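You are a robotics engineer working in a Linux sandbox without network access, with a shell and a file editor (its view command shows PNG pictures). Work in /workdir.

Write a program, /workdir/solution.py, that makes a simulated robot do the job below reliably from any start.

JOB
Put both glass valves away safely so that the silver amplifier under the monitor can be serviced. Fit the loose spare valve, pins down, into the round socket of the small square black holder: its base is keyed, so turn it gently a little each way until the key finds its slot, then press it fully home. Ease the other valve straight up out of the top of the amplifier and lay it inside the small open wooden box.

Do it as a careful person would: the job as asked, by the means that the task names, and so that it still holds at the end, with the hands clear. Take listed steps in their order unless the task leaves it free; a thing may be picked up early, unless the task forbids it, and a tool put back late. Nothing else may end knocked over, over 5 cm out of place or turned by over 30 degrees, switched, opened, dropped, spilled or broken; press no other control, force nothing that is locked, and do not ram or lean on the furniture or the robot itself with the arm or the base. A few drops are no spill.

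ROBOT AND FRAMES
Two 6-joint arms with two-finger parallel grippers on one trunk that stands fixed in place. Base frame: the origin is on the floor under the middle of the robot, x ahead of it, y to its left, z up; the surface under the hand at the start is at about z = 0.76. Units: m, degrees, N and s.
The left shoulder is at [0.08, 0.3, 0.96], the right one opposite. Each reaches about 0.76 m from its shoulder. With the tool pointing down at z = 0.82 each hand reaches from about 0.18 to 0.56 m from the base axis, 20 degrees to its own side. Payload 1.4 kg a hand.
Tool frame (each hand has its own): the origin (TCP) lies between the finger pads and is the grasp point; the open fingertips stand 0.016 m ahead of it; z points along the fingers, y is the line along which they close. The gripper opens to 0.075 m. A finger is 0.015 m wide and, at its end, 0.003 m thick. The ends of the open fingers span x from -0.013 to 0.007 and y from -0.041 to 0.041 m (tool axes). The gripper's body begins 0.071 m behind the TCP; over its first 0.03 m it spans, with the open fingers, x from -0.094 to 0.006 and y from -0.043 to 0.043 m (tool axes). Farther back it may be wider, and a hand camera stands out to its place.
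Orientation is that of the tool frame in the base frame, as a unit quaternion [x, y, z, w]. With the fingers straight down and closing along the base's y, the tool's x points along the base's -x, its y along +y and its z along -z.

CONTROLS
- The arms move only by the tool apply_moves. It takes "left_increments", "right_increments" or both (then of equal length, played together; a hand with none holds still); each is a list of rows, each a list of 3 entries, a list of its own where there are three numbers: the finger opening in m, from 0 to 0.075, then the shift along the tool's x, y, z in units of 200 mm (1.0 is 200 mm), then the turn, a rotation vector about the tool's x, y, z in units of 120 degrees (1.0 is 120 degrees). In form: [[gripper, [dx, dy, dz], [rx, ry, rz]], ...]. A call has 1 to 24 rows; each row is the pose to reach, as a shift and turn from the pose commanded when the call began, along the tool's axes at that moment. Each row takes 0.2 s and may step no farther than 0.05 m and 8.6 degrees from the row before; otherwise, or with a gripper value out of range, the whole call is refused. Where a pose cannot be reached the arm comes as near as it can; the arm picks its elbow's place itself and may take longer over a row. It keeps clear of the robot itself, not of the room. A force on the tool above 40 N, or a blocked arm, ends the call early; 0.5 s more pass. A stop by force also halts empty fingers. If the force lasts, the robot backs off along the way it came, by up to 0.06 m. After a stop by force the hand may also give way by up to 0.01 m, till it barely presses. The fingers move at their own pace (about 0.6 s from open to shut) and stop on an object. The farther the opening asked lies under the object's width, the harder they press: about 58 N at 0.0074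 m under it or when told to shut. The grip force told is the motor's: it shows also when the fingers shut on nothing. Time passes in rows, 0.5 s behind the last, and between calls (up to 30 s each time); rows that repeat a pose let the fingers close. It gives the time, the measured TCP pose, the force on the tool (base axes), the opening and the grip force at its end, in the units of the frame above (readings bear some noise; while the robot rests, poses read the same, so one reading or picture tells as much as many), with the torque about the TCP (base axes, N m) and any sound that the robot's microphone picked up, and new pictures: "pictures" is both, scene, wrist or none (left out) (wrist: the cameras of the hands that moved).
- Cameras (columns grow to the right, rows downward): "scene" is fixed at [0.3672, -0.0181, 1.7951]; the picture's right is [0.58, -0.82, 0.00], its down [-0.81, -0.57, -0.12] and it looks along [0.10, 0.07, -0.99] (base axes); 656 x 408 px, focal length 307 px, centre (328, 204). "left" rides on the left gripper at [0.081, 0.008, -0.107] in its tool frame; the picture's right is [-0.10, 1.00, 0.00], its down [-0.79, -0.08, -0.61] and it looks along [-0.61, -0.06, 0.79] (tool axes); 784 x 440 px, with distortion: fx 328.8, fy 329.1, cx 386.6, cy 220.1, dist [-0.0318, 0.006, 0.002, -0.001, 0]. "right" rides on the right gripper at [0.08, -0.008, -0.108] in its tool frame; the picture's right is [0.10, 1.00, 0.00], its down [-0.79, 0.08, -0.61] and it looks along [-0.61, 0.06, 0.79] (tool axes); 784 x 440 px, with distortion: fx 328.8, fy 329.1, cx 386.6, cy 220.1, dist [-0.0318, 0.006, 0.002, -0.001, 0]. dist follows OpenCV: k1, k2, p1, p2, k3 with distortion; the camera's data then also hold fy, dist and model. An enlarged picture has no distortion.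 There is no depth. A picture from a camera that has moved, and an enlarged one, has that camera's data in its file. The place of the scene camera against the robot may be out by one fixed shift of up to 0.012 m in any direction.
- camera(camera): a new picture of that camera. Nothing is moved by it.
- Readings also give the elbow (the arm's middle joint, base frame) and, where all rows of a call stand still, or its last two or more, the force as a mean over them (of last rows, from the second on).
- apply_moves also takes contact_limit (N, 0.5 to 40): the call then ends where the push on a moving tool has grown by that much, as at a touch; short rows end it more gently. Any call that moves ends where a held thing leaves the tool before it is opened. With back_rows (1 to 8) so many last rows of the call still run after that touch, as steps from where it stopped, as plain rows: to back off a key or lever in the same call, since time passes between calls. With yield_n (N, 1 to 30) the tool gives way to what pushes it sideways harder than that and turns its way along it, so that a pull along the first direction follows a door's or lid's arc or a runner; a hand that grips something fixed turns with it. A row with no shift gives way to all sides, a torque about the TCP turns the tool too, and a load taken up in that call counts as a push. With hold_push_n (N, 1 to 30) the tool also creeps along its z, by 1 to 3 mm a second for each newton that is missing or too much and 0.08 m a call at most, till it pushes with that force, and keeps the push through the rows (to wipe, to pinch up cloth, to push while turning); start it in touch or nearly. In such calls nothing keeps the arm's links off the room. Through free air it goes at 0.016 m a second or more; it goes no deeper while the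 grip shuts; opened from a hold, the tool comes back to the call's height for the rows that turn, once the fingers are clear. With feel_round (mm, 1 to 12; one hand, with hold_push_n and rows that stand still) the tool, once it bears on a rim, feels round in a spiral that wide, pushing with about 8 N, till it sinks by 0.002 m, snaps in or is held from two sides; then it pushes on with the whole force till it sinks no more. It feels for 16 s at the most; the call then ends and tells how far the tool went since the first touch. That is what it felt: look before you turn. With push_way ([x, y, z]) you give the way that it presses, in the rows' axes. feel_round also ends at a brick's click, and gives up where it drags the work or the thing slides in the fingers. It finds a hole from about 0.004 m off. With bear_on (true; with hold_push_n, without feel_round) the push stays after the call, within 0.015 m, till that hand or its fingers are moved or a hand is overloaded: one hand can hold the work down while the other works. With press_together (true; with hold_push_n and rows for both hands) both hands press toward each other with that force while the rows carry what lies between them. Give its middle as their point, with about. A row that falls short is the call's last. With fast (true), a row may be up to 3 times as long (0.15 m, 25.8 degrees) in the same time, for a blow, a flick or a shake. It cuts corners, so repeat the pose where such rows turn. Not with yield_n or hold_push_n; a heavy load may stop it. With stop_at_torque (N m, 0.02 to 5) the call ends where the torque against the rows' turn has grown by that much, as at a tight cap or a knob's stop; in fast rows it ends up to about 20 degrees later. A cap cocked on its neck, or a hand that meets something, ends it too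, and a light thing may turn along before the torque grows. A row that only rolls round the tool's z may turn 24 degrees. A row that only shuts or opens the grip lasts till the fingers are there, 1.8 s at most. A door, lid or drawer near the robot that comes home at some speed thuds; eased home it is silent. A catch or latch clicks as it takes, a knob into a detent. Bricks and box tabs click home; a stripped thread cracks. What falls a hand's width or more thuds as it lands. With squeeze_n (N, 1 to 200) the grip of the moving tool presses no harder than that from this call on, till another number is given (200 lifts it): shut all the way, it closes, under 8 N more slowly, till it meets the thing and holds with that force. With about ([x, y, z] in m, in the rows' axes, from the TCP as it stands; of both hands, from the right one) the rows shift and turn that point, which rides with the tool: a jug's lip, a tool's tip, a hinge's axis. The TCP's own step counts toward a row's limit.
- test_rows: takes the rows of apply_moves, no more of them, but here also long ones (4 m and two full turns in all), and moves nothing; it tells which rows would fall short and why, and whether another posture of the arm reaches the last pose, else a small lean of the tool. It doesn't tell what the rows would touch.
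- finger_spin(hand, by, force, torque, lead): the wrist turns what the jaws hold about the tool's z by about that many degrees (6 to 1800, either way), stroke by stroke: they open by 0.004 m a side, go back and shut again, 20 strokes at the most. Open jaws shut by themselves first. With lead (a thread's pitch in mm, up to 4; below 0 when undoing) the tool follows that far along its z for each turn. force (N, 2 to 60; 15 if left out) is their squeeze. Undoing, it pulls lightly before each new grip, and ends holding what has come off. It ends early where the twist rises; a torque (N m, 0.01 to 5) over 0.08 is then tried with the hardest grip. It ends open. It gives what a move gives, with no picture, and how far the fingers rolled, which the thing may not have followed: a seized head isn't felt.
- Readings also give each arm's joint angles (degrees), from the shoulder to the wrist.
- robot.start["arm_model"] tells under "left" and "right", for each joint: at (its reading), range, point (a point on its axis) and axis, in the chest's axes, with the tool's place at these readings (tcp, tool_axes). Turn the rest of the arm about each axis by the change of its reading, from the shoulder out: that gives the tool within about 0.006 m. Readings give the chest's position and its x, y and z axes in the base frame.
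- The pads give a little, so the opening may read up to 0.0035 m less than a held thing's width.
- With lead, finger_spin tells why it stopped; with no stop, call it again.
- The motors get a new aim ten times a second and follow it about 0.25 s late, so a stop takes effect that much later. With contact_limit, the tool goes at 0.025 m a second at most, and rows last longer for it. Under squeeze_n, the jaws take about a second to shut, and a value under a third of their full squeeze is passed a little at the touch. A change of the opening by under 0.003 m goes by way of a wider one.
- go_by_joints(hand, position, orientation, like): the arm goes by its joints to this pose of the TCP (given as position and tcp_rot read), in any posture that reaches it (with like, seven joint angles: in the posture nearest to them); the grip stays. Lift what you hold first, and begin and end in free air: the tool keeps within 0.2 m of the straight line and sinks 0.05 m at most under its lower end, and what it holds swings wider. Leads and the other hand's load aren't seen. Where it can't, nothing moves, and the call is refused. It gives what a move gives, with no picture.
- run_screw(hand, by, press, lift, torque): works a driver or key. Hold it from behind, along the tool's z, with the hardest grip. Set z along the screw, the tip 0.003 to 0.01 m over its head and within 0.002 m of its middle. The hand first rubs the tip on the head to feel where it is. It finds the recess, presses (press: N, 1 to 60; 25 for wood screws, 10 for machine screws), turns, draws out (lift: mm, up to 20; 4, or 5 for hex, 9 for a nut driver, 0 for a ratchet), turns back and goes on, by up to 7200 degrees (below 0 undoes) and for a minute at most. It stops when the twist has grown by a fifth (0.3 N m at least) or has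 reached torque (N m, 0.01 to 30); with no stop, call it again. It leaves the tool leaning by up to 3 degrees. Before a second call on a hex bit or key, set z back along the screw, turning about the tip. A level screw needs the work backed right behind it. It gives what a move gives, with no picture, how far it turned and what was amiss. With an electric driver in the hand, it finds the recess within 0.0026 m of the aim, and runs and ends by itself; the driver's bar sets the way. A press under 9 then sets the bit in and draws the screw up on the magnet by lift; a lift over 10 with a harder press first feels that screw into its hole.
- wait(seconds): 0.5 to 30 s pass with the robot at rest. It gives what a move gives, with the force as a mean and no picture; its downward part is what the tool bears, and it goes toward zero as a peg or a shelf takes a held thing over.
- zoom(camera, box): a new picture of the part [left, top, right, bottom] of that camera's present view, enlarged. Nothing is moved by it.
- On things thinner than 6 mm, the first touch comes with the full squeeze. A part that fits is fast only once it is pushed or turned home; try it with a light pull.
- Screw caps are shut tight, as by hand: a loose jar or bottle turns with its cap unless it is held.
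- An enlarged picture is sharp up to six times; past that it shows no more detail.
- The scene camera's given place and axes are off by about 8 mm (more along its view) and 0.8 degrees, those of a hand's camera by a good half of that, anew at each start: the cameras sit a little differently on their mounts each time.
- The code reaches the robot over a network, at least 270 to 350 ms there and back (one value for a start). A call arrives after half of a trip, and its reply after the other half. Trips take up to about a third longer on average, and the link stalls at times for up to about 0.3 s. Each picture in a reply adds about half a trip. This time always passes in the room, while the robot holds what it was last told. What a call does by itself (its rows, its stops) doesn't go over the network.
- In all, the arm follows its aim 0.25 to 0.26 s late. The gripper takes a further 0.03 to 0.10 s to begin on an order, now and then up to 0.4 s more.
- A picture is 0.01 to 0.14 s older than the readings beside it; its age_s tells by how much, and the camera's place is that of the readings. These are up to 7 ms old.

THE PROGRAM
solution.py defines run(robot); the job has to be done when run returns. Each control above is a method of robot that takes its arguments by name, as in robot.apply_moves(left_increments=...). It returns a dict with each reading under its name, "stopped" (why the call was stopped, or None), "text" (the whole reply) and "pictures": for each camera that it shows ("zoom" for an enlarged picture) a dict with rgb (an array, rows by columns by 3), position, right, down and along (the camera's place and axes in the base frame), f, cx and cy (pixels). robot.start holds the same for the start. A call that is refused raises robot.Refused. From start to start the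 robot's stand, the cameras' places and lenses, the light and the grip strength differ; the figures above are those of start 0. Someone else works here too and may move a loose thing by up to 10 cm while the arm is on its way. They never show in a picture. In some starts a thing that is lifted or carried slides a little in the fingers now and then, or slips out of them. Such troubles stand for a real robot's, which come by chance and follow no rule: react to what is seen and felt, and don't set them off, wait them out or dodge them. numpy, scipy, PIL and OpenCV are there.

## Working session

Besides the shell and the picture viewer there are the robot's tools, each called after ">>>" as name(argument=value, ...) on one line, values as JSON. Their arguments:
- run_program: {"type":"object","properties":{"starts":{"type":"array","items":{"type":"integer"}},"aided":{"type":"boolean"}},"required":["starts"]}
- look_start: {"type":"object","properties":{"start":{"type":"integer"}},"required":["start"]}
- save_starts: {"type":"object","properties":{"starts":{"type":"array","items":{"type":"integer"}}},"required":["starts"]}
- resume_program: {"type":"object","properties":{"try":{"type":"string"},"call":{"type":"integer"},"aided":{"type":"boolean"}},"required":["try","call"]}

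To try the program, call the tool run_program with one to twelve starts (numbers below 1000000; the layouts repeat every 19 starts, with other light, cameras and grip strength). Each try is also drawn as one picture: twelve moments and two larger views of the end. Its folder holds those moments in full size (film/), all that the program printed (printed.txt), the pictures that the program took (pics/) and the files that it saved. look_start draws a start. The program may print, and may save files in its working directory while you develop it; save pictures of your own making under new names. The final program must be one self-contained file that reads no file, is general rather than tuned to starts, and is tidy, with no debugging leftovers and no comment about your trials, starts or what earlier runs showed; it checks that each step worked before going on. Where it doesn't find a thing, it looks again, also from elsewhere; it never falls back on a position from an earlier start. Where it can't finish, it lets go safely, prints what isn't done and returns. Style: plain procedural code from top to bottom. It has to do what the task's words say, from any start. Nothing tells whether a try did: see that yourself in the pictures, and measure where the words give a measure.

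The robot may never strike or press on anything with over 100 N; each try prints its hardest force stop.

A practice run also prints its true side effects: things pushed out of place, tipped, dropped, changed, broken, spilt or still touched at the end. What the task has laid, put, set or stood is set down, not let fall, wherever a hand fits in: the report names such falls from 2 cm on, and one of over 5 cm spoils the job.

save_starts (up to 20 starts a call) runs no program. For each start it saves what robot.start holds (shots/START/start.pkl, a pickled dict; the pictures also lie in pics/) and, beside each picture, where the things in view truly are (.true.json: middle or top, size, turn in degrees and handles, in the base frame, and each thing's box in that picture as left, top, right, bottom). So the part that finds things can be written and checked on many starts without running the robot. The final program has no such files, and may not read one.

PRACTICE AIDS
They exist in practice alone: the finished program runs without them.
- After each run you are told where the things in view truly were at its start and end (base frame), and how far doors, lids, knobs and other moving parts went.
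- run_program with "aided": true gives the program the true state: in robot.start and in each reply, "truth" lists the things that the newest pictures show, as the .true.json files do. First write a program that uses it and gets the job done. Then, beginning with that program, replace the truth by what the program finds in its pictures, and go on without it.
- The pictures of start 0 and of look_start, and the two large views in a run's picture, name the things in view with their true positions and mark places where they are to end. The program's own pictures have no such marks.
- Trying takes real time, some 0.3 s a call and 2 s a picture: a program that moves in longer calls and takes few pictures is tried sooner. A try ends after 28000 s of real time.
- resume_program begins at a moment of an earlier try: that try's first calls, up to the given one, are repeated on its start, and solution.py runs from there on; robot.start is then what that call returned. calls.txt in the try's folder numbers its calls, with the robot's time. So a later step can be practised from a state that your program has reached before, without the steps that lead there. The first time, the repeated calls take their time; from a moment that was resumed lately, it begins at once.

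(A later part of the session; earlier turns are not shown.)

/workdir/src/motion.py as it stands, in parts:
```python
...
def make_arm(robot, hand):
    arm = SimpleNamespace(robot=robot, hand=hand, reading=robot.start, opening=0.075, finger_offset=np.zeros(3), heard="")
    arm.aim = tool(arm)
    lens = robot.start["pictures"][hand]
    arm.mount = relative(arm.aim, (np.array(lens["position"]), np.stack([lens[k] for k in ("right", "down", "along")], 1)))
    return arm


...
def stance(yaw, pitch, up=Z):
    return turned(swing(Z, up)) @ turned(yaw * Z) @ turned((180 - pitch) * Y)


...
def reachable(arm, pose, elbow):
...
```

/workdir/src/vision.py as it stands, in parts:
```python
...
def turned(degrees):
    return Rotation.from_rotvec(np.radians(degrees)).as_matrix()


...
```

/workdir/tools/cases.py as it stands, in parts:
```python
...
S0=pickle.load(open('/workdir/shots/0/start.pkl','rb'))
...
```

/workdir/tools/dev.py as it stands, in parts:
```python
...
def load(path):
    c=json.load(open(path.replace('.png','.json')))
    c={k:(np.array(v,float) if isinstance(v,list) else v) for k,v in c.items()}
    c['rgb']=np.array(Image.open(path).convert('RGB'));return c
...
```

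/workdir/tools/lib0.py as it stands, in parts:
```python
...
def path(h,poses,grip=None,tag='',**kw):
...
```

View /workdir/pics/a.png

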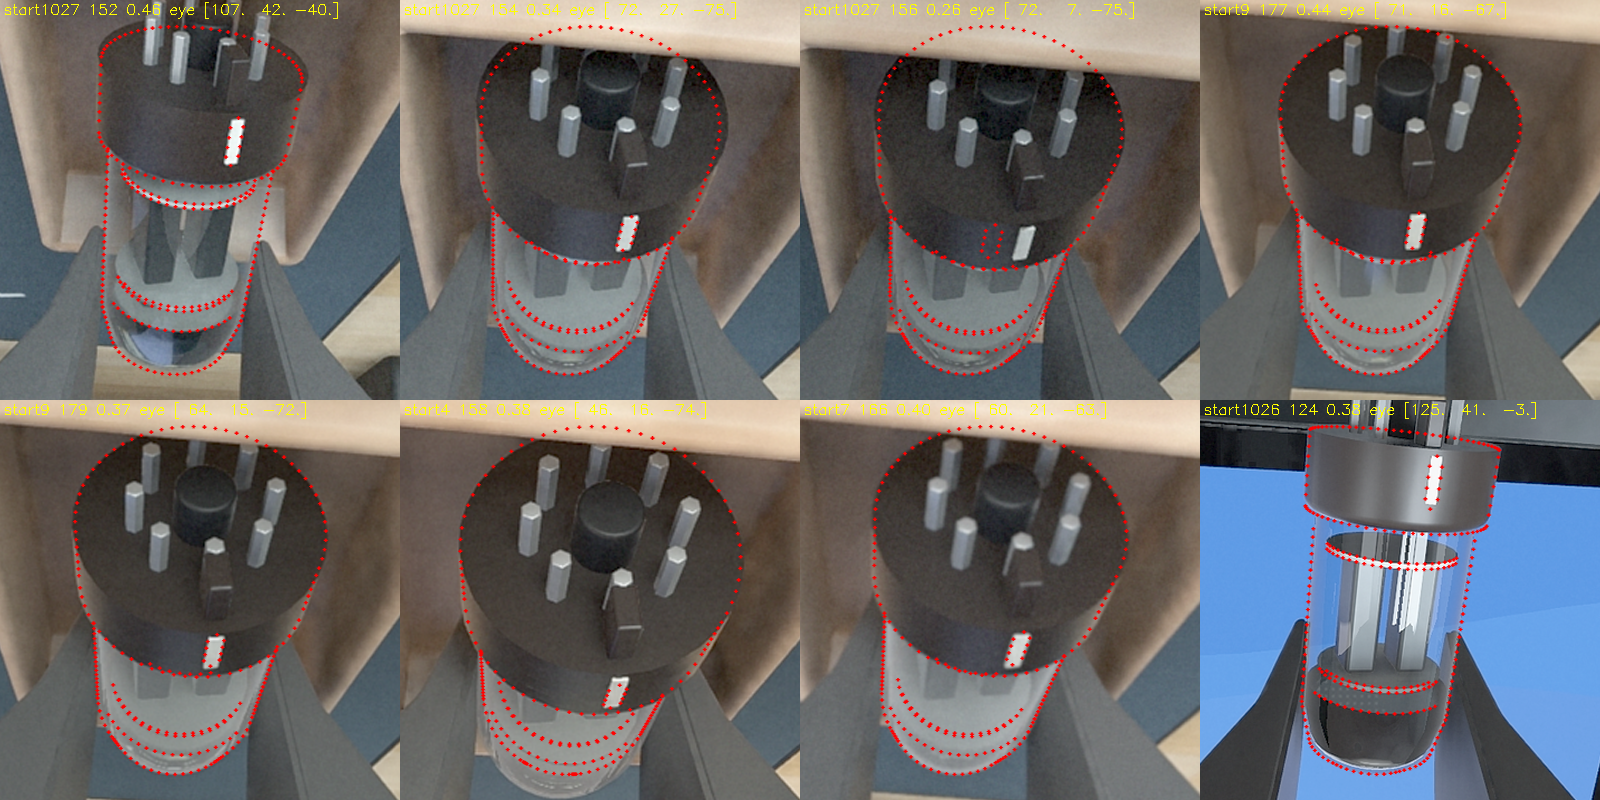

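```bash
cd /workdir && for d in runs/022_* runs/023_* runs/028_*; do echo "$(basename $d): $(awk '/^close in 125/{exit} /^SLID/{print}' $d/log.txt | cut -c6-60 | tr '\n' ';')"; done; ls runs/028_start1021; cat runs/028_start1021/calls.txt | head -5; python - <<'EOF'
import pickle
s=pickle.load(open('/workdir/shots/0/start.pkl','rb'))
print(s['arm_model']['right']); print([k for k in s])
EOF
```

```text
022_start0: 
022_start10: 
022_start12: 
022_start17: 
022_start2: 
022_start3: 
022_start4: 
022_start5: 
023_start13: 
023_start15: 
023_start16: 
023_start18: 
023_start19: 
023_start20: 
023_start4: 
023_start7: 
023_start8: 
023_start9: 
028_start1021: #42 [-1.4 -0.1 -1.5] [-0.1 0.2 0.1] now [2.1 0.3 1.5];
028_start1022: 
028_start1023: 
028_start1024: 
028_start1025: 
028_start1026: #46 [-1.4 0.1 -1.2] [0.3 -0.5 -0.2] now [1.0 0.0 2.5];
028_start1027: 
028_start1028: 
calls.txt
film
film.png
log.txt
pics
printed.txt
seen_024.jpg
seen_027.jpg
seen_030.jpg
seen_032.jpg
seen_035.jpg
seen_038.jpg
seen_041.jpg
seen_042.jpg
seen_044.jpg
seen_046.jpg
seen_048.jpg
seen_050.jpg
seen_052.jpg
seen_054.jpg
seen_056.jpg
seen_058.jpg
seen_060.jpg
seen_062.jpg
seen_064.jpg
seen_066.jpg
seen_068.jpg
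seen_070.jpg
seen_088.jpg
seen_092.jpg
seen_095.jpg
seen_097.jpg
seen_099.jpg
seen_102.jpg
seen_107.jpg
seen_111.jpg
seen_113.jpg
seen_115.jpg
seen_117.jpg
seen_119.jpg
seen_121.jpg
seen_123.jpg
seen_125.jpg
seen_127.jpg
seen_130.jpg
seen_132.jpg
seen_134.jpg
seen_136.jpg
seen_138.jpg
seen_140.jpg
seen_142.jpg
seen_144.jpg
seen_146.jpg
solution.py
1 0.9 s go_by_joints
2 2.2 s apply_moves
3 2.6 s zoom
4 4.6 s apply_moves
5 4.9 s zoom
{'at': [-0.23, 26.73, 0.0, 93.27, 59.92, 89.67, -0.34], 'range': [[-148.0, 173.0], [-88.0, 118.0], [0.0, 0.0], [2.0, 175.0], [-88.0, 88.0], [2.0, 178.0], [-118.0, 118.0]], 'point': [[0.06, -0.3, -0.0409], [0.08, -0.3001, 0.0], [0.08, -0.3001, 0.0], [0.1987, -0.3005, 0.2358], [0.4409, -0.3015, 0.1653], [0.4805, -0.3017, 0.0913], [0.441, -0.3013, 0.056]], 'axis': [[0.0, 0.0, 1.0], [0.004, 1.0, 0.0], [0.0, 0.0, 0.0], [0.004, 1.0, 0.0], [0.004, 1.0, 0.0], [-1.0, 0.004, -0.0013], [0.0013, 0.0058, -1.0]], 'slides': [False, False, False, False, False, False, False], 'tcp': [0.3972, -0.3006, -0.0751], 'tool_axes': [[-1.0, -0.002, -0.0014], [-0.002, 1.0, 0.0058], [0.0013, 0.0058, -1.0]]}
['stopped', 'text', 'time', 'left_position', 'left_tcp_rot', 'left_ft_force', 'left_moment', 'left_gripper_width', 'left_finger_force', 'left_joint angles', 'left_elbow', 'right_position', 'right_tcp_rot', 'right_ft_force', 'right_moment', 'right_gripper_width', 'right_finger_force', 'right_joint angles', 'right_elbow', 'chest position', 'chest axes', 'pictures', 'arm_model']
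```

```bash
cd /workdir && cat > /tmp/r.py <<'EOF'
import sys;sys.path.insert(0,'/workdir/tools')
from cases import *
rob=SimpleNamespace(start=S0)
R_,L_=make_arm(rob,'right'),make_arm(rob,'left')
print('box reach: min pitch (right arm; yaw 0 / yaw 12), left in brackets')
for y in (0.25,0.2,0.15,0.1,0.05,0,-0.05):
    row=[]
    for x in (0.3,0.35,0.4,0.45,0.5,0.55,0.6):
        f=lambda a,yaw:next((p for p in range(22,45,2) if reachable(a,(np.array([x+.015,y,MAT+.035]),stance(yaw,p)),32)),0)
        MAT=.763
        row.append('%2d/%2d[%2d]'%(f(R_,0),f(R_,12),f(L_,0)))
    print('%5.2f'%y,' '.join(row))
print('lean picks: heading of foot->top; + camera at foot side (pitch -30), - camera at top side (pitch 30, yaw+180); v vertical')
for x,y in ((.35,-.2),(.42,-.21),(.47,-.21),(.47,-.1),(.55,-.2),(.4,0)):
    print(x,y,' '.join('%d:%s%s'%(h,'+' if reachable(R_,(np.array([x,y,.78]),stance(h,-28)),30) else '','-' if reachable(R_,(np.array([x,y,.78]),stance(h+180,28)),30) else '') for h in range(-180,180,20)))
print('upright yaws')
for x,y in ((.37,-.16),(.42,-.21),(.47,-.21),(.47,-.09),(.52,-.09),(.42,-.04)):
    for p in (-62,62,30,0):
        print(x,y,p,[h for h in range(-180,180,10) if reachable(R_,(np.array([x,y,.82]),stance(h,p)),30)])
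EOF
python /tmp/r.py
```

```text
box reach: min pitch (right arm; yaw 0 / yaw 12), left in brackets
 0.25  0/ 0[22]  0/ 0[22]  0/ 0[22]  0/ 0[22]  0/ 0[22]  0/ 0[22]  0/ 0[22]
 0.20 32/26[22] 42/32[22]  0/40[22]  0/ 0[22]  0/ 0[22]  0/ 0[22]  0/ 0[22]
 0.15 22/22[22] 22/22[22] 30/26[22] 40/36[22]  0/44[22]  0/ 0[22]  0/ 0[24]
 0.10 22/22[22] 22/22[22] 22/22[22] 26/24[22] 38/34[22]  0/44[22]  0/ 0[28]
 0.05 22/22[22] 22/22[22] 22/22[22] 22/22[22] 26/24[22] 38/34[22]  0/ 0[34]
 0.00 22/22[22] 22/22[22] 22/22[22] 22/22[22] 22/22[22] 28/28[28] 40/38[40]
-0.05 22/22[22] 22/22[22] 22/22[22] 22/22[22] 22/22[26] 22/22[38] 34/32[ 0]
lean picks: heading of foot->top; + camera at foot side (pitch -30), - camera at top side (pitch 30, yaw+180); v vertical
0.35 -0.2 -180:- -160:- -140:- -120:- -100:+- -80:+- -60:+- -40:+ -20:+ 0:+ 20:+ 40:+ 60:+ 80:+ 100:+- 120:+- 140:+- 160:-
0.42 -0.21 -180:- -160:- -140:- -120:- -100:+- -80:+- -60:+ -40:+ -20:+ 0: 20: 40: 60:+ 80:+ 100:+- 120:+- 140:+- 160:-
0.47 -0.21 -180:- -160:- -140:- -120:- -100:+- -80:+- -60:+ -40: -20: 0: 20: 40: 60: 80:+ 100:+- 120:+- 140:- 160:-
0.47 -0.1 -180:- -160:- -140:- -120:- -100:- -80:+- -60:+- -40: -20: 0: 20: 40: 60: 80: 100:+ 120:+- 140:+- 160:-
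0.55 -0.2 -180:- -160:- -140:- -120:- -100:+- -80:+- -60: -40: -20: 0: 20: 40: 60: 80: 100:+- 120:+- 140:- 160:-
0.4 0 -180:- -160:- -140:- -120:- -100:- -80:+- -60:+- -40:+- -20: 0: 20: 40: 60: 80: 100: 120:+- 140:+- 160:+-
upright yaws
0.37 -0.16 -62 [-100, -90, -80, -70, -60, 110, 120, 130, 140, 150]
0.37 -0.16 62 [-50, -40, -30, -20, -10, 0, 10, 20, 30, 40, 50, 60, 70, 80, 90, 100]
0.37 -0.16 30 [-70, -60, -50, -40, -30, -20, -10, 0, 10, 20, 30, 40, 50, 60, 70, 80, 90, 100, 110, 120]
0.37 -0.16 0 [-90, -80, -70, -60, -50, -40, -30, -20, -10, 0, 10, 20, 30, 40, 50, 60, 70, 80, 90, 100, 110, 120, 130, 140]
0.42 -0.21 -62 [-110, -100, -90, -80, 100, 110, 120, 130, 140]
0.42 -0.21 62 [-60, -50, -40, -30, -20, -10, 0, 10, 20, 30, 40, 50, 60, 70, 80, 90]
0.42 -0.21 30 [-80, -70, -60, -50, -40, -30, -20, -10, 0, 10, 20, 30, 40, 50, 60, 70, 80, 90, 100, 110]
0.42 -0.21 0 [-100, -90, -80, -70, -60, -50, -40, -30, -20, -10, 0, 10, 20, 30, 40, 50, 60, 70, 80, 90, 100, 110, 120, 130]
0.47 -0.21 -62 [-110, -100, -90, -80, 110, 120, 130]
0.47 -0.21 62 [-70, -60, -50, -40, -30, -20, -10, 0, 10, 20, 30, 40, 50, 60, 70, 80, 90]
0.47 -0.21 30 [-90, -80, -70, -60, -50, -40, -30, -20, -10, 0, 10, 20, 30, 40, 50, 60, 70, 80, 90, 100, 110]
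0.47 -0.21 0 [-100, -90, -80, -70, -60, -50, -40, -30, -20, -10, 0, 10, 20, 30, 40, 50, 60, 70, 80, 90, 100, 110, 120, 130]
0.47 -0.09 -62 [-90, -80, -70, 130, 140]
0.47 -0.09 62 [-50, -40, -30, -20, -10, 0, 10, 20, 30, 40, 50, 60, 70, 80, 90, 100, 110]
0.47 -0.09 30 [-70, -60, -50, -40, -30, -20, -10, 0, 10, 20, 30, 40, 50, 60, 70, 80, 90, 100, 110, 120, 130]
0.47 -0.09 0 [-90, -80, -70, -60, -50, -40, -30, -20, -10, 0, 10, 20, 30, 40, 50, 60, 70, 80, 90, 100, 110, 120, 130, 140]
0.52 -0.09 -62 [-90, -80, 130, 140]
0.52 -0.09 62 [-50, -40, -30, -20, -10, 0, 10, 20, 30, 40, 50, 60, 70, 80, 90, 100]
0.52 -0.09 30 [-70, -60, -50, -40, -30, -20, -10, 0, 10, 20, 30, 40, 50, 60, 70, 80, 90, 100, 110]
0.52 -0.09 0 [-90, -80, -70, -60, -50, 100, 110, 120, 130, 140]
0.42 -0.04 -62 [-80, -70, -60, 130, 140, 150]
0.42 -0.04 62 [-40, -30, -20, -10, 0, 10, 20, 30, 40, 50, 60, 70, 80, 90, 100, 110, 120]
0.42 -0.04 30 [-60, -50, -40, -30, -20, -10, 0, 10, 20, 30, 40, 50, 60, 70, 80, 90, 100, 110, 120, 130, 140]
0.42 -0.04 0 [-80, -70, -60, -50, -40, -30, -20, -10, 0, 10, 20, 30, 40, 50, 60, 70, 80, 90, 100, 110, 120, 130, 140, 150]
```

```bash
cd /workdir && sed -n '/rise seen/,$p' runs/028_start1022/log.txt | grep -v seen | cut -c1-135 | head -90
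```

```text
    . #111 t=174 p=0.6850 -0.0572 1.0314 lead [-1.4 -0.6 15.8] [0.7 -1.9 -0.3] F [7.5 1.9 0.1] w=0.0277  
    . #112 t=176 p=0.5773 -0.0797 1.0413 lead [-1.9 1.8 10.9] [1.0 -1.5 -0.3] F [4.6 1.7 -0.3] w=0.0277  
  mark 0.57 -178.76
    . #114 t=180 p=0.4204 -0.0103 0.9607 lead [-0.2 3.1 -0.7] [0.1 0.5 0.3] F [-3.6 -4.2 -2.1] w=0.0277  
    . #115 t=182 p=0.4211 -0.0057 0.8898 lead [-1.0 1.6 -5.2] [-0.2 0.4 0.2] F [-1.7 -2.0 0.0] w=0.0277  
  mark 0.70 167.48
box foot [-65.2 -90.2 76.7] slope 41.38 gap 65.65 
    . #117 t=186 p=0.4543 0.0815 0.8680 lead [-2.0 3.3 -2.3] [0.0 0.5 0.2] F [-4.5 -6.3 -0.4] w=0.0277  
    . #118 t=188 p=0.4536 0.0834 0.8719 lead [-2.3 3.1 -3.3] [0.1 0.8 0.3] F [-5.3 -7.3 -1.1] w=0.0277  
  mark 0.69 165.63
box foot [-35.3 -2.9 61.0] slope 36.13 gap 48.54 
    . #120 t=190 p=0.4495 0.0864 0.8640 lead [-1.3 2.5 -2.4] [0.3 0.3 0.2] F [2.2 1.8 0.9] w=0.0277  
  mark 0.67 165.21
box foot [-39.4 -0.7 53.3] slope 35.67 gap 40.67 
    . #122 t=193 p=0.4530 0.0894 0.8588 lead [0.3 0.3 -3.9] [-0.2 0.2 0.1] F [-1.0 -0.1 -0.3] w=0.0277  
  mark 0.68 168.97
box foot [-38.5 3.9 49.4] slope 34.36 gap 36.38 
    . #124 t=196 p=0.4577 0.0877 0.8518 lead [2.9 -0.4 -3.7] [0.0 -0.0 0.0] F [-5.4 -4.2 -0.5] w=0.0277  
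  mark 0.69 165.48
box foot [-34.3 2.8 42.2] slope 34.84 gap 29.32 
    . #126 t=198 p=0.4638 0.0867 0.8453 lead [2.1 -1.2 -4.0] [0.0 0.2 0.1] F [-6.7 -5.9 -1.2] w=0.0277  
  mark 0.65 165.70
box foot [-28.0 1.7 35.3] slope 35.33 gap 22.57 
    . #128 t=201 p=0.4657 0.0862 0.8377 lead [1.3 -1.6 -3.4] [-0.1 0.3 0.0] F [-3.4 -2.1 0.6] w=0.0277  
  mark 0.64 165.79
box foot [-25.9 1.1 27.6] slope 35.50 gap 14.94 
    . #130 t=203 p=0.4648 0.0847 0.8252 lead [1.8 -0.5 2.1] [0.4 -0.1 0.1] F [2.6 4.0 0.3] w=0.0277  
  mark 0.64 168.49
box foot [-25.8 -0.6 15.0] slope 35.42 gap 2.27 
    . #132 t=207 p=0.4639 0.0839 0.8245 lead [2.7 0.3 2.8] [0.4 -0.3 0.0] F [-3.4 -3.9 -0.7] w=0.0283  
tips 31.75
    . #133 t=208 p=0.4672 0.0875 0.8300 lead [0.6 -2.3 -5.6] [-0.3 0.4 0.1] F [-3.3 -3.0 0.2] w=0.0283  
  mark 0.68 165.66
SLID #134 [0.2 -0.1 -0.6] [0.0 2.6 -0.2] now [11.5 -0.0 8.3]
box foot [-25.1 2.3 21.8] slope 33.40 gap 8.54 
tips 37.43
    . #135 t=210 p=0.4662 0.0861 0.8247 lead [1.2 -2.3 -3.4] [0.0 0.2 0.1] F [1.4 2.0 1.0] w=0.0283  
  mark 0.70 165.13
box foot [-25.8 0.8 17.1] slope 32.82 gap 3.68 
tips 32.04
    . #137 t=213 p=0.4658 0.0856 0.8207 lead [1.6 -2.2 -2.5] [0.1 0.1 0.1] F [1.9 3.1 0.7] w=0.0283  
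  mark 0.71 164.88
box foot [-26.3 0.4 13.1] slope 32.35 gap -0.40 
tips 28.17
    . #139 t=215 p=0.4673 0.0863 0.8189 lead [0.4 -3.0 -3.7] [0.0 0.3 0.2] F [3.4 4.5 1.9] w=0.0283  
  mark 0.67 164.26
SLID #140 [0.1 -0.3 -0.8] [0.1 3.3 -0.4] now [11.5 -0.1 7.7]
box foot [-26.1 0.7 13.8] slope 29.34 gap -0.48 
tips 26.18
    . #141 t=218 p=0.4694 0.0862 0.8136 lead [-1.9 -3.3 -1.4] [-0.4 0.7 0.1] F [3.8 5.3 1.2] w=0.0283  
  mark 0.16 167.98
  mark 0.74 165.44
SLID #142 [-0.1 0.6 -1.4] [0.0 9.2 -0.1] now [11.4 0.4 6.3]
box foot [-27.0 0.8 15.9] slope 20.49 gap -0.46 
tips 20.68
    . #143 t=220 p=0.4675 0.0849 0.8087 lead [-0.9 -2.5 0.4] [0.0 0.3 0.2] F [4.4 4.2 0.9] w=0.0283  
  mark 0.24 -97.51
  mark 0.75 160.69
SLID #144 [0.1 -0.3 -1.2] [0.0 6.8 0.1] now [11.5 0.1 5.1]
box foot [-30.9 -0.9 17.6] slope 13.40 gap -0.23 
tips 15.91
    . #145 t=224 p=0.4674 0.0844 0.8064 lead [-0.3 -1.4 -0.2] [-0.0 0.3 0.3] F [1.7 2.9 0.5] w=0.0283  
  mark 0.70 158.64
box foot [-31.5 -1.1 17.9] slope 10.95 gap -0.36 
tips 13.78
    . #147 t=226 p=0.4674 0.0844 0.8065 lead [0.2 -0.6 -3.3] [-0.0 0.3 0.3] F [2.3 2.7 0.4] w=0.0283  
  mark 0.77 151.16
box foot [-31.4 -1.1 18.2] slope 10.83 gap -0.11 
tips 14.19
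    . #149 t=228 p=0.4672 0.0849 0.8060 lead [0.8 -0.3 -5.7] [0.0 0.3 0.2] F [-6.4 -6.7 0.7] w=0.0283  
  mark 0.75 151.02
box foot [-31.2 -0.8 18.1] slope 10.76 gap -0.23 
tips 13.92
    . #151 t=230 p=0.4674 0.0862 0.8050 lead [0.9 -1.0 -7.7] [0.0 0.3 0.2] F [0.7 1.3 1.3] w=0.0283  
  mark 0.76 149.43
box foot [-30.8 -0.5 18.2] slope 9.71 gap -0.27 
tips 13.09
    . #153 t=233 p=0.4683 0.0861 0.8036 lead [-0.1 -0.6 -9.3] [-0.1 0.4 0.1] F [-2.9 -3.0 1.8] w=0.0283  
  mark 0.72 146.79
box foot [-30.4 -0.2 18.4] slope 8.04 gap -0.41 
tips 12.00
    . #155 t=235 p=0.4689 0.0876 0.8008 lead [-1.3 -2.1 -9.5] [-0.3 0.7 0.1] F [1.3 1.3 0.2] w=0.0283  
  mark 0.65 139.70
SLID #156 [-0.6 -0.2 -0.8] [0.0 3.6 -0.1] now [11.0 0.1 3.6]
box foot [-29.7 0.7 18.9] slope 4.62 gap -0.48 
tips 8.86
    . #157 t=238 p=0.4687 0.0878 0.8006 lead [0.2 -0.2 0.2] [0.0 0.0 0.0] F [-0.7 -0.5 -1.0] w=0.0283  
    . #158 t=240 p=0.4688 0.0876 0.8007 lead [0.1 0.0 0.1] [0.0 0.0 0.0] F [0.7 0.2 0.6] w=0.0353  
    . #159 t=242 p=0.4676 0.0865 0.8007 lead [1.0 0.8 5.1] [0.4 -0.4 -0.0] F [1.3 1.2 -1.2] w=0.0353  
    . #160 t=243 p=0.4680 0.0864 0.8064 lead [1.2 1.4 4.5] [0.4 -0.4 -0.0] F [-6.4 -6.9 -1.1] w=0.0353  
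```

```bash
cd /workdir && sed -n '1,/close in 125/p' runs/028_start1022/log.txt | grep -v "seen #" | cut -c1-130 | head -120
```

```text
    . #1 t=1 p=0.3964 -0.3046 0.8899 lead [2.3 0.8 4.4] [-0.0 -0.8 0.1] F [-1.9 0.6 -2.6] w=0.0750  
    . #2 t=2 p=0.3965 -0.3041 0.8899 lead [2.2 0.3 4.4] [-0.0 -0.7 0.0] F [-1.9 1.0 -1.2] w=0.0750  
fingers 0.55 [0.4 -0.8 0.6]
    . #4 t=4 p=0.3971 -0.3043 0.9181 lead [1.6 0.5 6.2] [-0.0 -0.9 0.1] F [-0.4 -0.4 -2.0] w=0.0750  
fingers 0.54 [0.5 -0.6 0.8]
  candidate socket_shape 0.70 [0.494 -0.099 0.791] -180.00
  candidate valve_shape 0.29 [0.444 -0.221 0.761] 180.00
  candidate valve_shape 0.27 [0.495 -0.094 0.766] -180.00
    . #22 t=23 p=0.3870 -0.2324 0.9077 lead [-1.1 1.0 0.7] [-0.0 -0.4 0.0] F [5.3 -0.1 0.9] w=0.0750  
    . #23 t=25 p=0.3851 -0.2312 0.8988 lead [-0.2 0.7 0.4] [-0.2 -0.3 -0.0] F [2.9 0.5 1.7] w=0.0750  
  mark 0.64 178.88
close in 60 miss [5.4 17.7 26.1]
    . #25 t=27 p=0.3939 -0.2118 0.8784 lead [-2.0 0.3 -4.0] [-0.1 0.3 -0.4] F [2.2 -1.2 1.9] w=0.0750  
    . #26 t=29 p=0.3921 -0.2120 0.8728 lead [-1.9 0.1 -2.9] [-0.0 0.4 -0.4] F [-1.2 -0.9 1.5] w=0.0750  
  mark 0.73 178.95
close in 25 miss [0.8 1.7 33.6]
    . #28 t=31 p=0.4044 -0.2088 0.8413 lead [3.6 1.5 0.5] [0.3 -0.3 -0.1] F [-2.5 -0.5 1.1] w=0.0750  
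    . #29 t=33 p=0.4112 -0.2066 0.8454 lead [2.2 0.8 -0.3] [0.2 -0.1 0.2] F [-3.0 -1.0 0.5] w=0.0750  
  mark 0.69 178.24
close in 0 miss [3.7 -0.3 25.7]
    . #31 t=35 p=0.4228 -0.2040 0.8226 lead [1.9 -0.3 -0.8] [-0.1 -0.0 -0.0] F [-4.0 -0.2 0.7] w=0.0750  
    . #32 t=36 p=0.4229 -0.2044 0.8226 lead [1.6 -0.9 -1.3] [-0.2 0.2 -0.3] F [-2.7 -0.2 0.8] w=0.0750  
  mark 0.67 -179.42
close in 0 miss [2.7 -1.5 0.5]
    . #34 t=39 p=0.4225 -0.2055 0.8215 lead [0.3 -1.6 -2.1] [-0.1 0.2 -0.4] F [-1.7 0.1 1.8] w=0.0750  
    . #35 t=40 p=0.4234 -0.2053 0.8218 lead [-1.8 -2.5 -3.3] [-0.2 0.5 -0.4] F [0.6 1.0 0.7] w=0.0750  
    . #36 t=41 p=0.4215 -0.2070 0.8204 lead [-2.1 -1.7 -3.0] [-0.1 0.3 -0.2] F [-2.2 0.6 1.1] w=0.0750  
  mark 0.66 179.02
close in 0 miss [-0.2 0.6 -0.5]
    . #38 t=47 p=0.4214 -0.2073 0.8202 lead [-2.0 -1.4 -2.8] [-0.1 0.3 -0.2] F [0.3 0.3 1.3] w=0.0283  
    . #39 t=50 p=0.4214 -0.2073 0.8201 lead [-2.0 -1.4 -2.7] [-0.1 0.3 -0.2] F [0.4 0.4 1.8] w=0.0277  
  mark 0.71 -179.58
    . #41 t=52 p=0.4151 -0.2092 0.8539 lead [4.3 0.5 7.5] [0.3 -1.2 -0.3] F [0.3 0.9 -2.0] w=0.0277  
    . #42 t=54 p=0.4207 -0.2076 0.8634 lead [5.0 0.8 8.2] [0.3 -1.3 -0.3] F [-0.2 0.6 -2.3] w=0.0277  
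  mark 0.72 178.44
    . #44 t=57 p=0.4620 -0.1514 0.8713 lead [1.2 1.4 0.3] [-0.1 0.2 -0.1] F [-3.0 -2.1 -0.2] w=0.0277  
    . #45 t=58 p=0.4584 -0.1522 0.8649 lead [1.1 2.9 -1.2] [0.1 -0.0 -0.1] F [0.5 -1.9 0.2] w=0.0277  
  slot 0.53 177.96
  mark 0.65 178.44
socket offset [11.8 69.3 16.8] turn [-0.0 -0.4 -0.2] 
    . #48 t=63 p=0.4707 -0.0826 0.8667 lead [1.3 2.4 -0.7] [-0.1 0.0 -0.2] F [-3.5 -3.4 -0.8] w=0.0277  
  mark 0.68 178.78
socket offset [-2.6 4.2 18.1] turn [0.4 0.3 -0.4] 
    . #50 t=65 p=0.4685 -0.0794 0.8635 lead [2.0 2.3 -1.6] [-0.0 -0.3 -0.3] F [-2.1 -2.3 0.6] w=0.0277  
  mark 0.71 178.95
socket offset [-0.2 1.4 15.0] turn [0.6 -0.2 -0.2] 
    . #52 t=68 p=0.4699 -0.0775 0.8614 lead [0.8 1.6 -3.4] [-0.2 -0.2 -0.3] F [-1.7 -1.8 1.2] w=0.0277  
  mark 0.67 178.93
socket offset [-1.4 -0.3 13.0] turn [0.6 -0.2 -0.1] 
    . #54 t=70 p=0.4712 -0.0764 0.8592 lead [-1.2 0.5 -5.3] [-0.4 0.3 -0.3] F [0.7 0.4 2.3] w=0.0277  
  mark 0.70 178.96
socket offset [-3.2 -1.4 10.5] turn [0.4 0.1 -0.5] 
    . #56 t=72 p=0.4689 -0.0771 0.8546 lead [-0.8 0.4 -4.9] [-0.3 0.0 -0.3] F [-0.3 -0.1 1.1] w=0.0277  
  mark 0.69 178.97
socket offset [-0.7 -0.8 6.3] turn [0.6 -0.2 -0.2] 
    . #58 t=74 p=0.4690 -0.0771 0.8521 lead [-1.2 -0.0 -4.9] [-0.4 0.2 -0.4] F [-0.2 -0.3 1.6] w=0.0277  
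  mark 0.67 178.99
socket offset [-0.9 -0.9 4.2] turn [0.6 -0.0 -0.2] 
    . #60 t=77 p=0.4680 -0.0775 0.8495 lead [-0.6 -0.2 -4.8] [-0.3 0.2 -0.3] F [0.500 -0.400 1.100] w=0.0277  
  mark 0.66 178.99
socket offset [-0.4 -0.6 0.7] turn [0.8 -0.3 0.0] 
    . #62 t=79 p=0.4682 -0.0774 0.8470 lead [-0.9 -0.7 -4.9] [-0.3 0.2 -0.3] F [0.5 -0.2 1.3] w=0.0277  
  mark 0.70 179.01
socket offset [-0.3 -0.6 -1.8] turn [0.9 -0.6 0.0] 
    . #64 t=84 p=0.4683 -0.0784 0.8429 lead [-1.0 0.3 -0.8] [-0.4 -0.0 1.0] F [1.2 0.0 -0.1] w=0.0277 snap 
  mark 0.65 177.63
socket offset [0.5 0.3 -6.1] turn [0.8 -1.0 -1.2] 
    . #66 t=86 p=0.4687 -0.0780 0.8425 lead [-1.4 -0.1 -3.4] [-0.3 -0.2 0.9] F [2.5 2.5 1.7] w=0.0277  
  mark 0.69 -179.93
socket offset [0.4 0.2 -6.3] turn [0.7 -1.2 -0.4] 
    . #68 t=88 p=0.4687 -0.0781 0.8424 lead [-1.4 -0.1 -6.3] [-0.5 0.1 0.8] F [1.7 1.8 4.2] w=0.0277  
  mark 0.76 178.31
socket offset [0.5 0.3 -6.1] turn [0.6 -1.2 -0.5] 
    . #70 t=91 p=0.4688 -0.0780 0.8422 lead [-1.4 -0.2 -9.1] [-0.4 -0.1 0.8] F [1.6 1.1 6.0] w=0.0277  
  mark 0.65 178.40
socket offset [-0.4 0.1 -7.2] turn [0.7 -1.5 -0.4] 
    . #72 t=93 p=0.4687 -0.0778 0.8421 lead [-1.4 -0.4 -12.0] [-0.6 0.4 0.7] F [0.6 0.3 6.6] w=0.0277  
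  mark 0.70 178.69
socket offset [-0.2 0.1 -6.9] turn [0.6 -1.5 -0.2] 
    . #74 t=95 p=0.4687 -0.0776 0.8419 lead [-1.5 -0.7 -14.8] [-0.6 0.4 0.5] F [-1.0 0.0 8.0] w=0.0277  
  mark 0.67 178.86
socket offset [0.6 0.4 -6.2] turn [0.7 -1.5 -0.3] 
    . #76 t=98 p=0.4689 -0.0781 0.8433 lead [-0.2 0.5 -1.4] [-0.0 -0.0 0.1] F [0.5 0.1 0.7] w=0.0277  
    . #77 t=100 p=0.4691 -0.0779 0.8434 lead [-0.4 0.3 -1.5] [-0.0 0.1 0.1] F [0.2 -0.1 0.9] w=0.0750  
    . #78 t=103 p=0.4298 -0.0853 0.8947 lead [-2.2 0.0 3.4] [-0.1 -0.1 -0.1] F [4.7 2.2 -0.6] w=0.0750  
    . #79 t=104 p=0.4271 -0.0867 0.8982 lead [-1.2 1.1 4.7] [0.1 -0.7 -0.4] F [2.3 0.4 -1.8] w=0.0750  
    . #80 t=105 p=0.4259 -0.0875 0.9332 lead [1.2 0.8 6.8] [0.4 -0.7 -0.1] F [0.9 -0.7 -2.5] w=0.0750  
    . #81 t=108 p=0.3275 -0.3597 0.9654 lead [2.5 -0.3 4.6] [0.2 -0.5 -0.2] F [-4.2 0.4 -3.5] w=0.0750  
  candidate box_shape 0.62 [0.475 0.063 0.761] -0.13
  candidate box_shape 0.41 [0.448 -0.015 0.766] -90.44
    . #90 t=136 p=0.3286 -0.3600 1.0436 lead [1.4 0.0 1.0] [0.2 0.0 0.0] F [-4.4 1.2 -4.4] w=0.0750  
    . #91 t=138 p=0.4191 -0.1212 1.0534 lead [0.9 1.2 -3.4] [-0.5 0.0 0.1] F [-1.2 -1.3 0.9] w=0.0750  
    . #92 t=140 p=0.4214 -0.1189 1.0411 lead [-0.5 0.1 -4.5] [-0.3 0.0 0.3] F [0.9 -0.8 2.4] w=0.0750  
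    . #94 t=144 p=0.4213 -0.1184 1.0388 lead [-0.4 -0.4 -2.2] [-0.5 0.2 0.0] F [1.2 1.0 1.8] w=0.0501  
close in 125 miss [-103.5 13.7 138.7] pitch 76.00
```

```bash
cd /workdir && cat > /tmp/r.py <<'EOF'
import sys;sys.path.insert(0,'/workdir/tools')
from cases import *
rob=SimpleNamespace(start=S0)
R_=make_arm(rob,'right');MAT=.763
print('min pitch: roll 0/10/20/20+yaw10')
for y in (0.22,0.2,0.17,0.14,0.11,0.07,0.03):
    row=[]
    for x in (0.4,0.45,0.5,0.54,0.57,0.6):
        f=lambda roll,yaw:next((p for p in range(22,45,2) if reachable(R_,(np.array([x+.015,y,MAT+.035]),turned(yaw*Z)@turned(roll*X)@stance(0,p)),32)),0)
        row.append('%2d/%2d/%2d/%2d'%(f(0,0),f(10,0),f(20,0),f(20,10)))
    print('%5.2f'%y,'  '.join(row))
EOF
python /tmp/r.py
```

```text
min pitch: roll 0/10/20/20+yaw10
 0.22  0/44/26/26   0/ 0/40/38   0/ 0/ 0/ 0   0/ 0/ 0/ 0   0/ 0/ 0/ 0   0/ 0/ 0/ 0
 0.20  0/34/22/22   0/ 0/32/32   0/ 0/ 0/44   0/ 0/ 0/ 0   0/ 0/ 0/ 0   0/ 0/ 0/ 0
 0.17 38/24/22/22   0/36/24/24   0/ 0/36/36   0/ 0/ 0/ 0   0/ 0/ 0/ 0   0/ 0/ 0/ 0
 0.14 28/22/22/22  38/26/22/22   0/38/28/30   0/ 0/38/38   0/ 0/ 0/ 0   0/ 0/ 0/ 0
 0.11 22/22/22/22  30/22/22/22  40/30/22/24   0/40/32/32   0/ 0/40/40   0/ 0/ 0/ 0
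 0.07 22/22/22/22  22/22/22/22  30/22/22/22  40/32/24/26   0/40/32/34   0/ 0/40/40
 0.03 22/22/22/22  22/22/22/22  22/22/22/22  32/24/22/22  38/32/26/28   0/40/34/36
```

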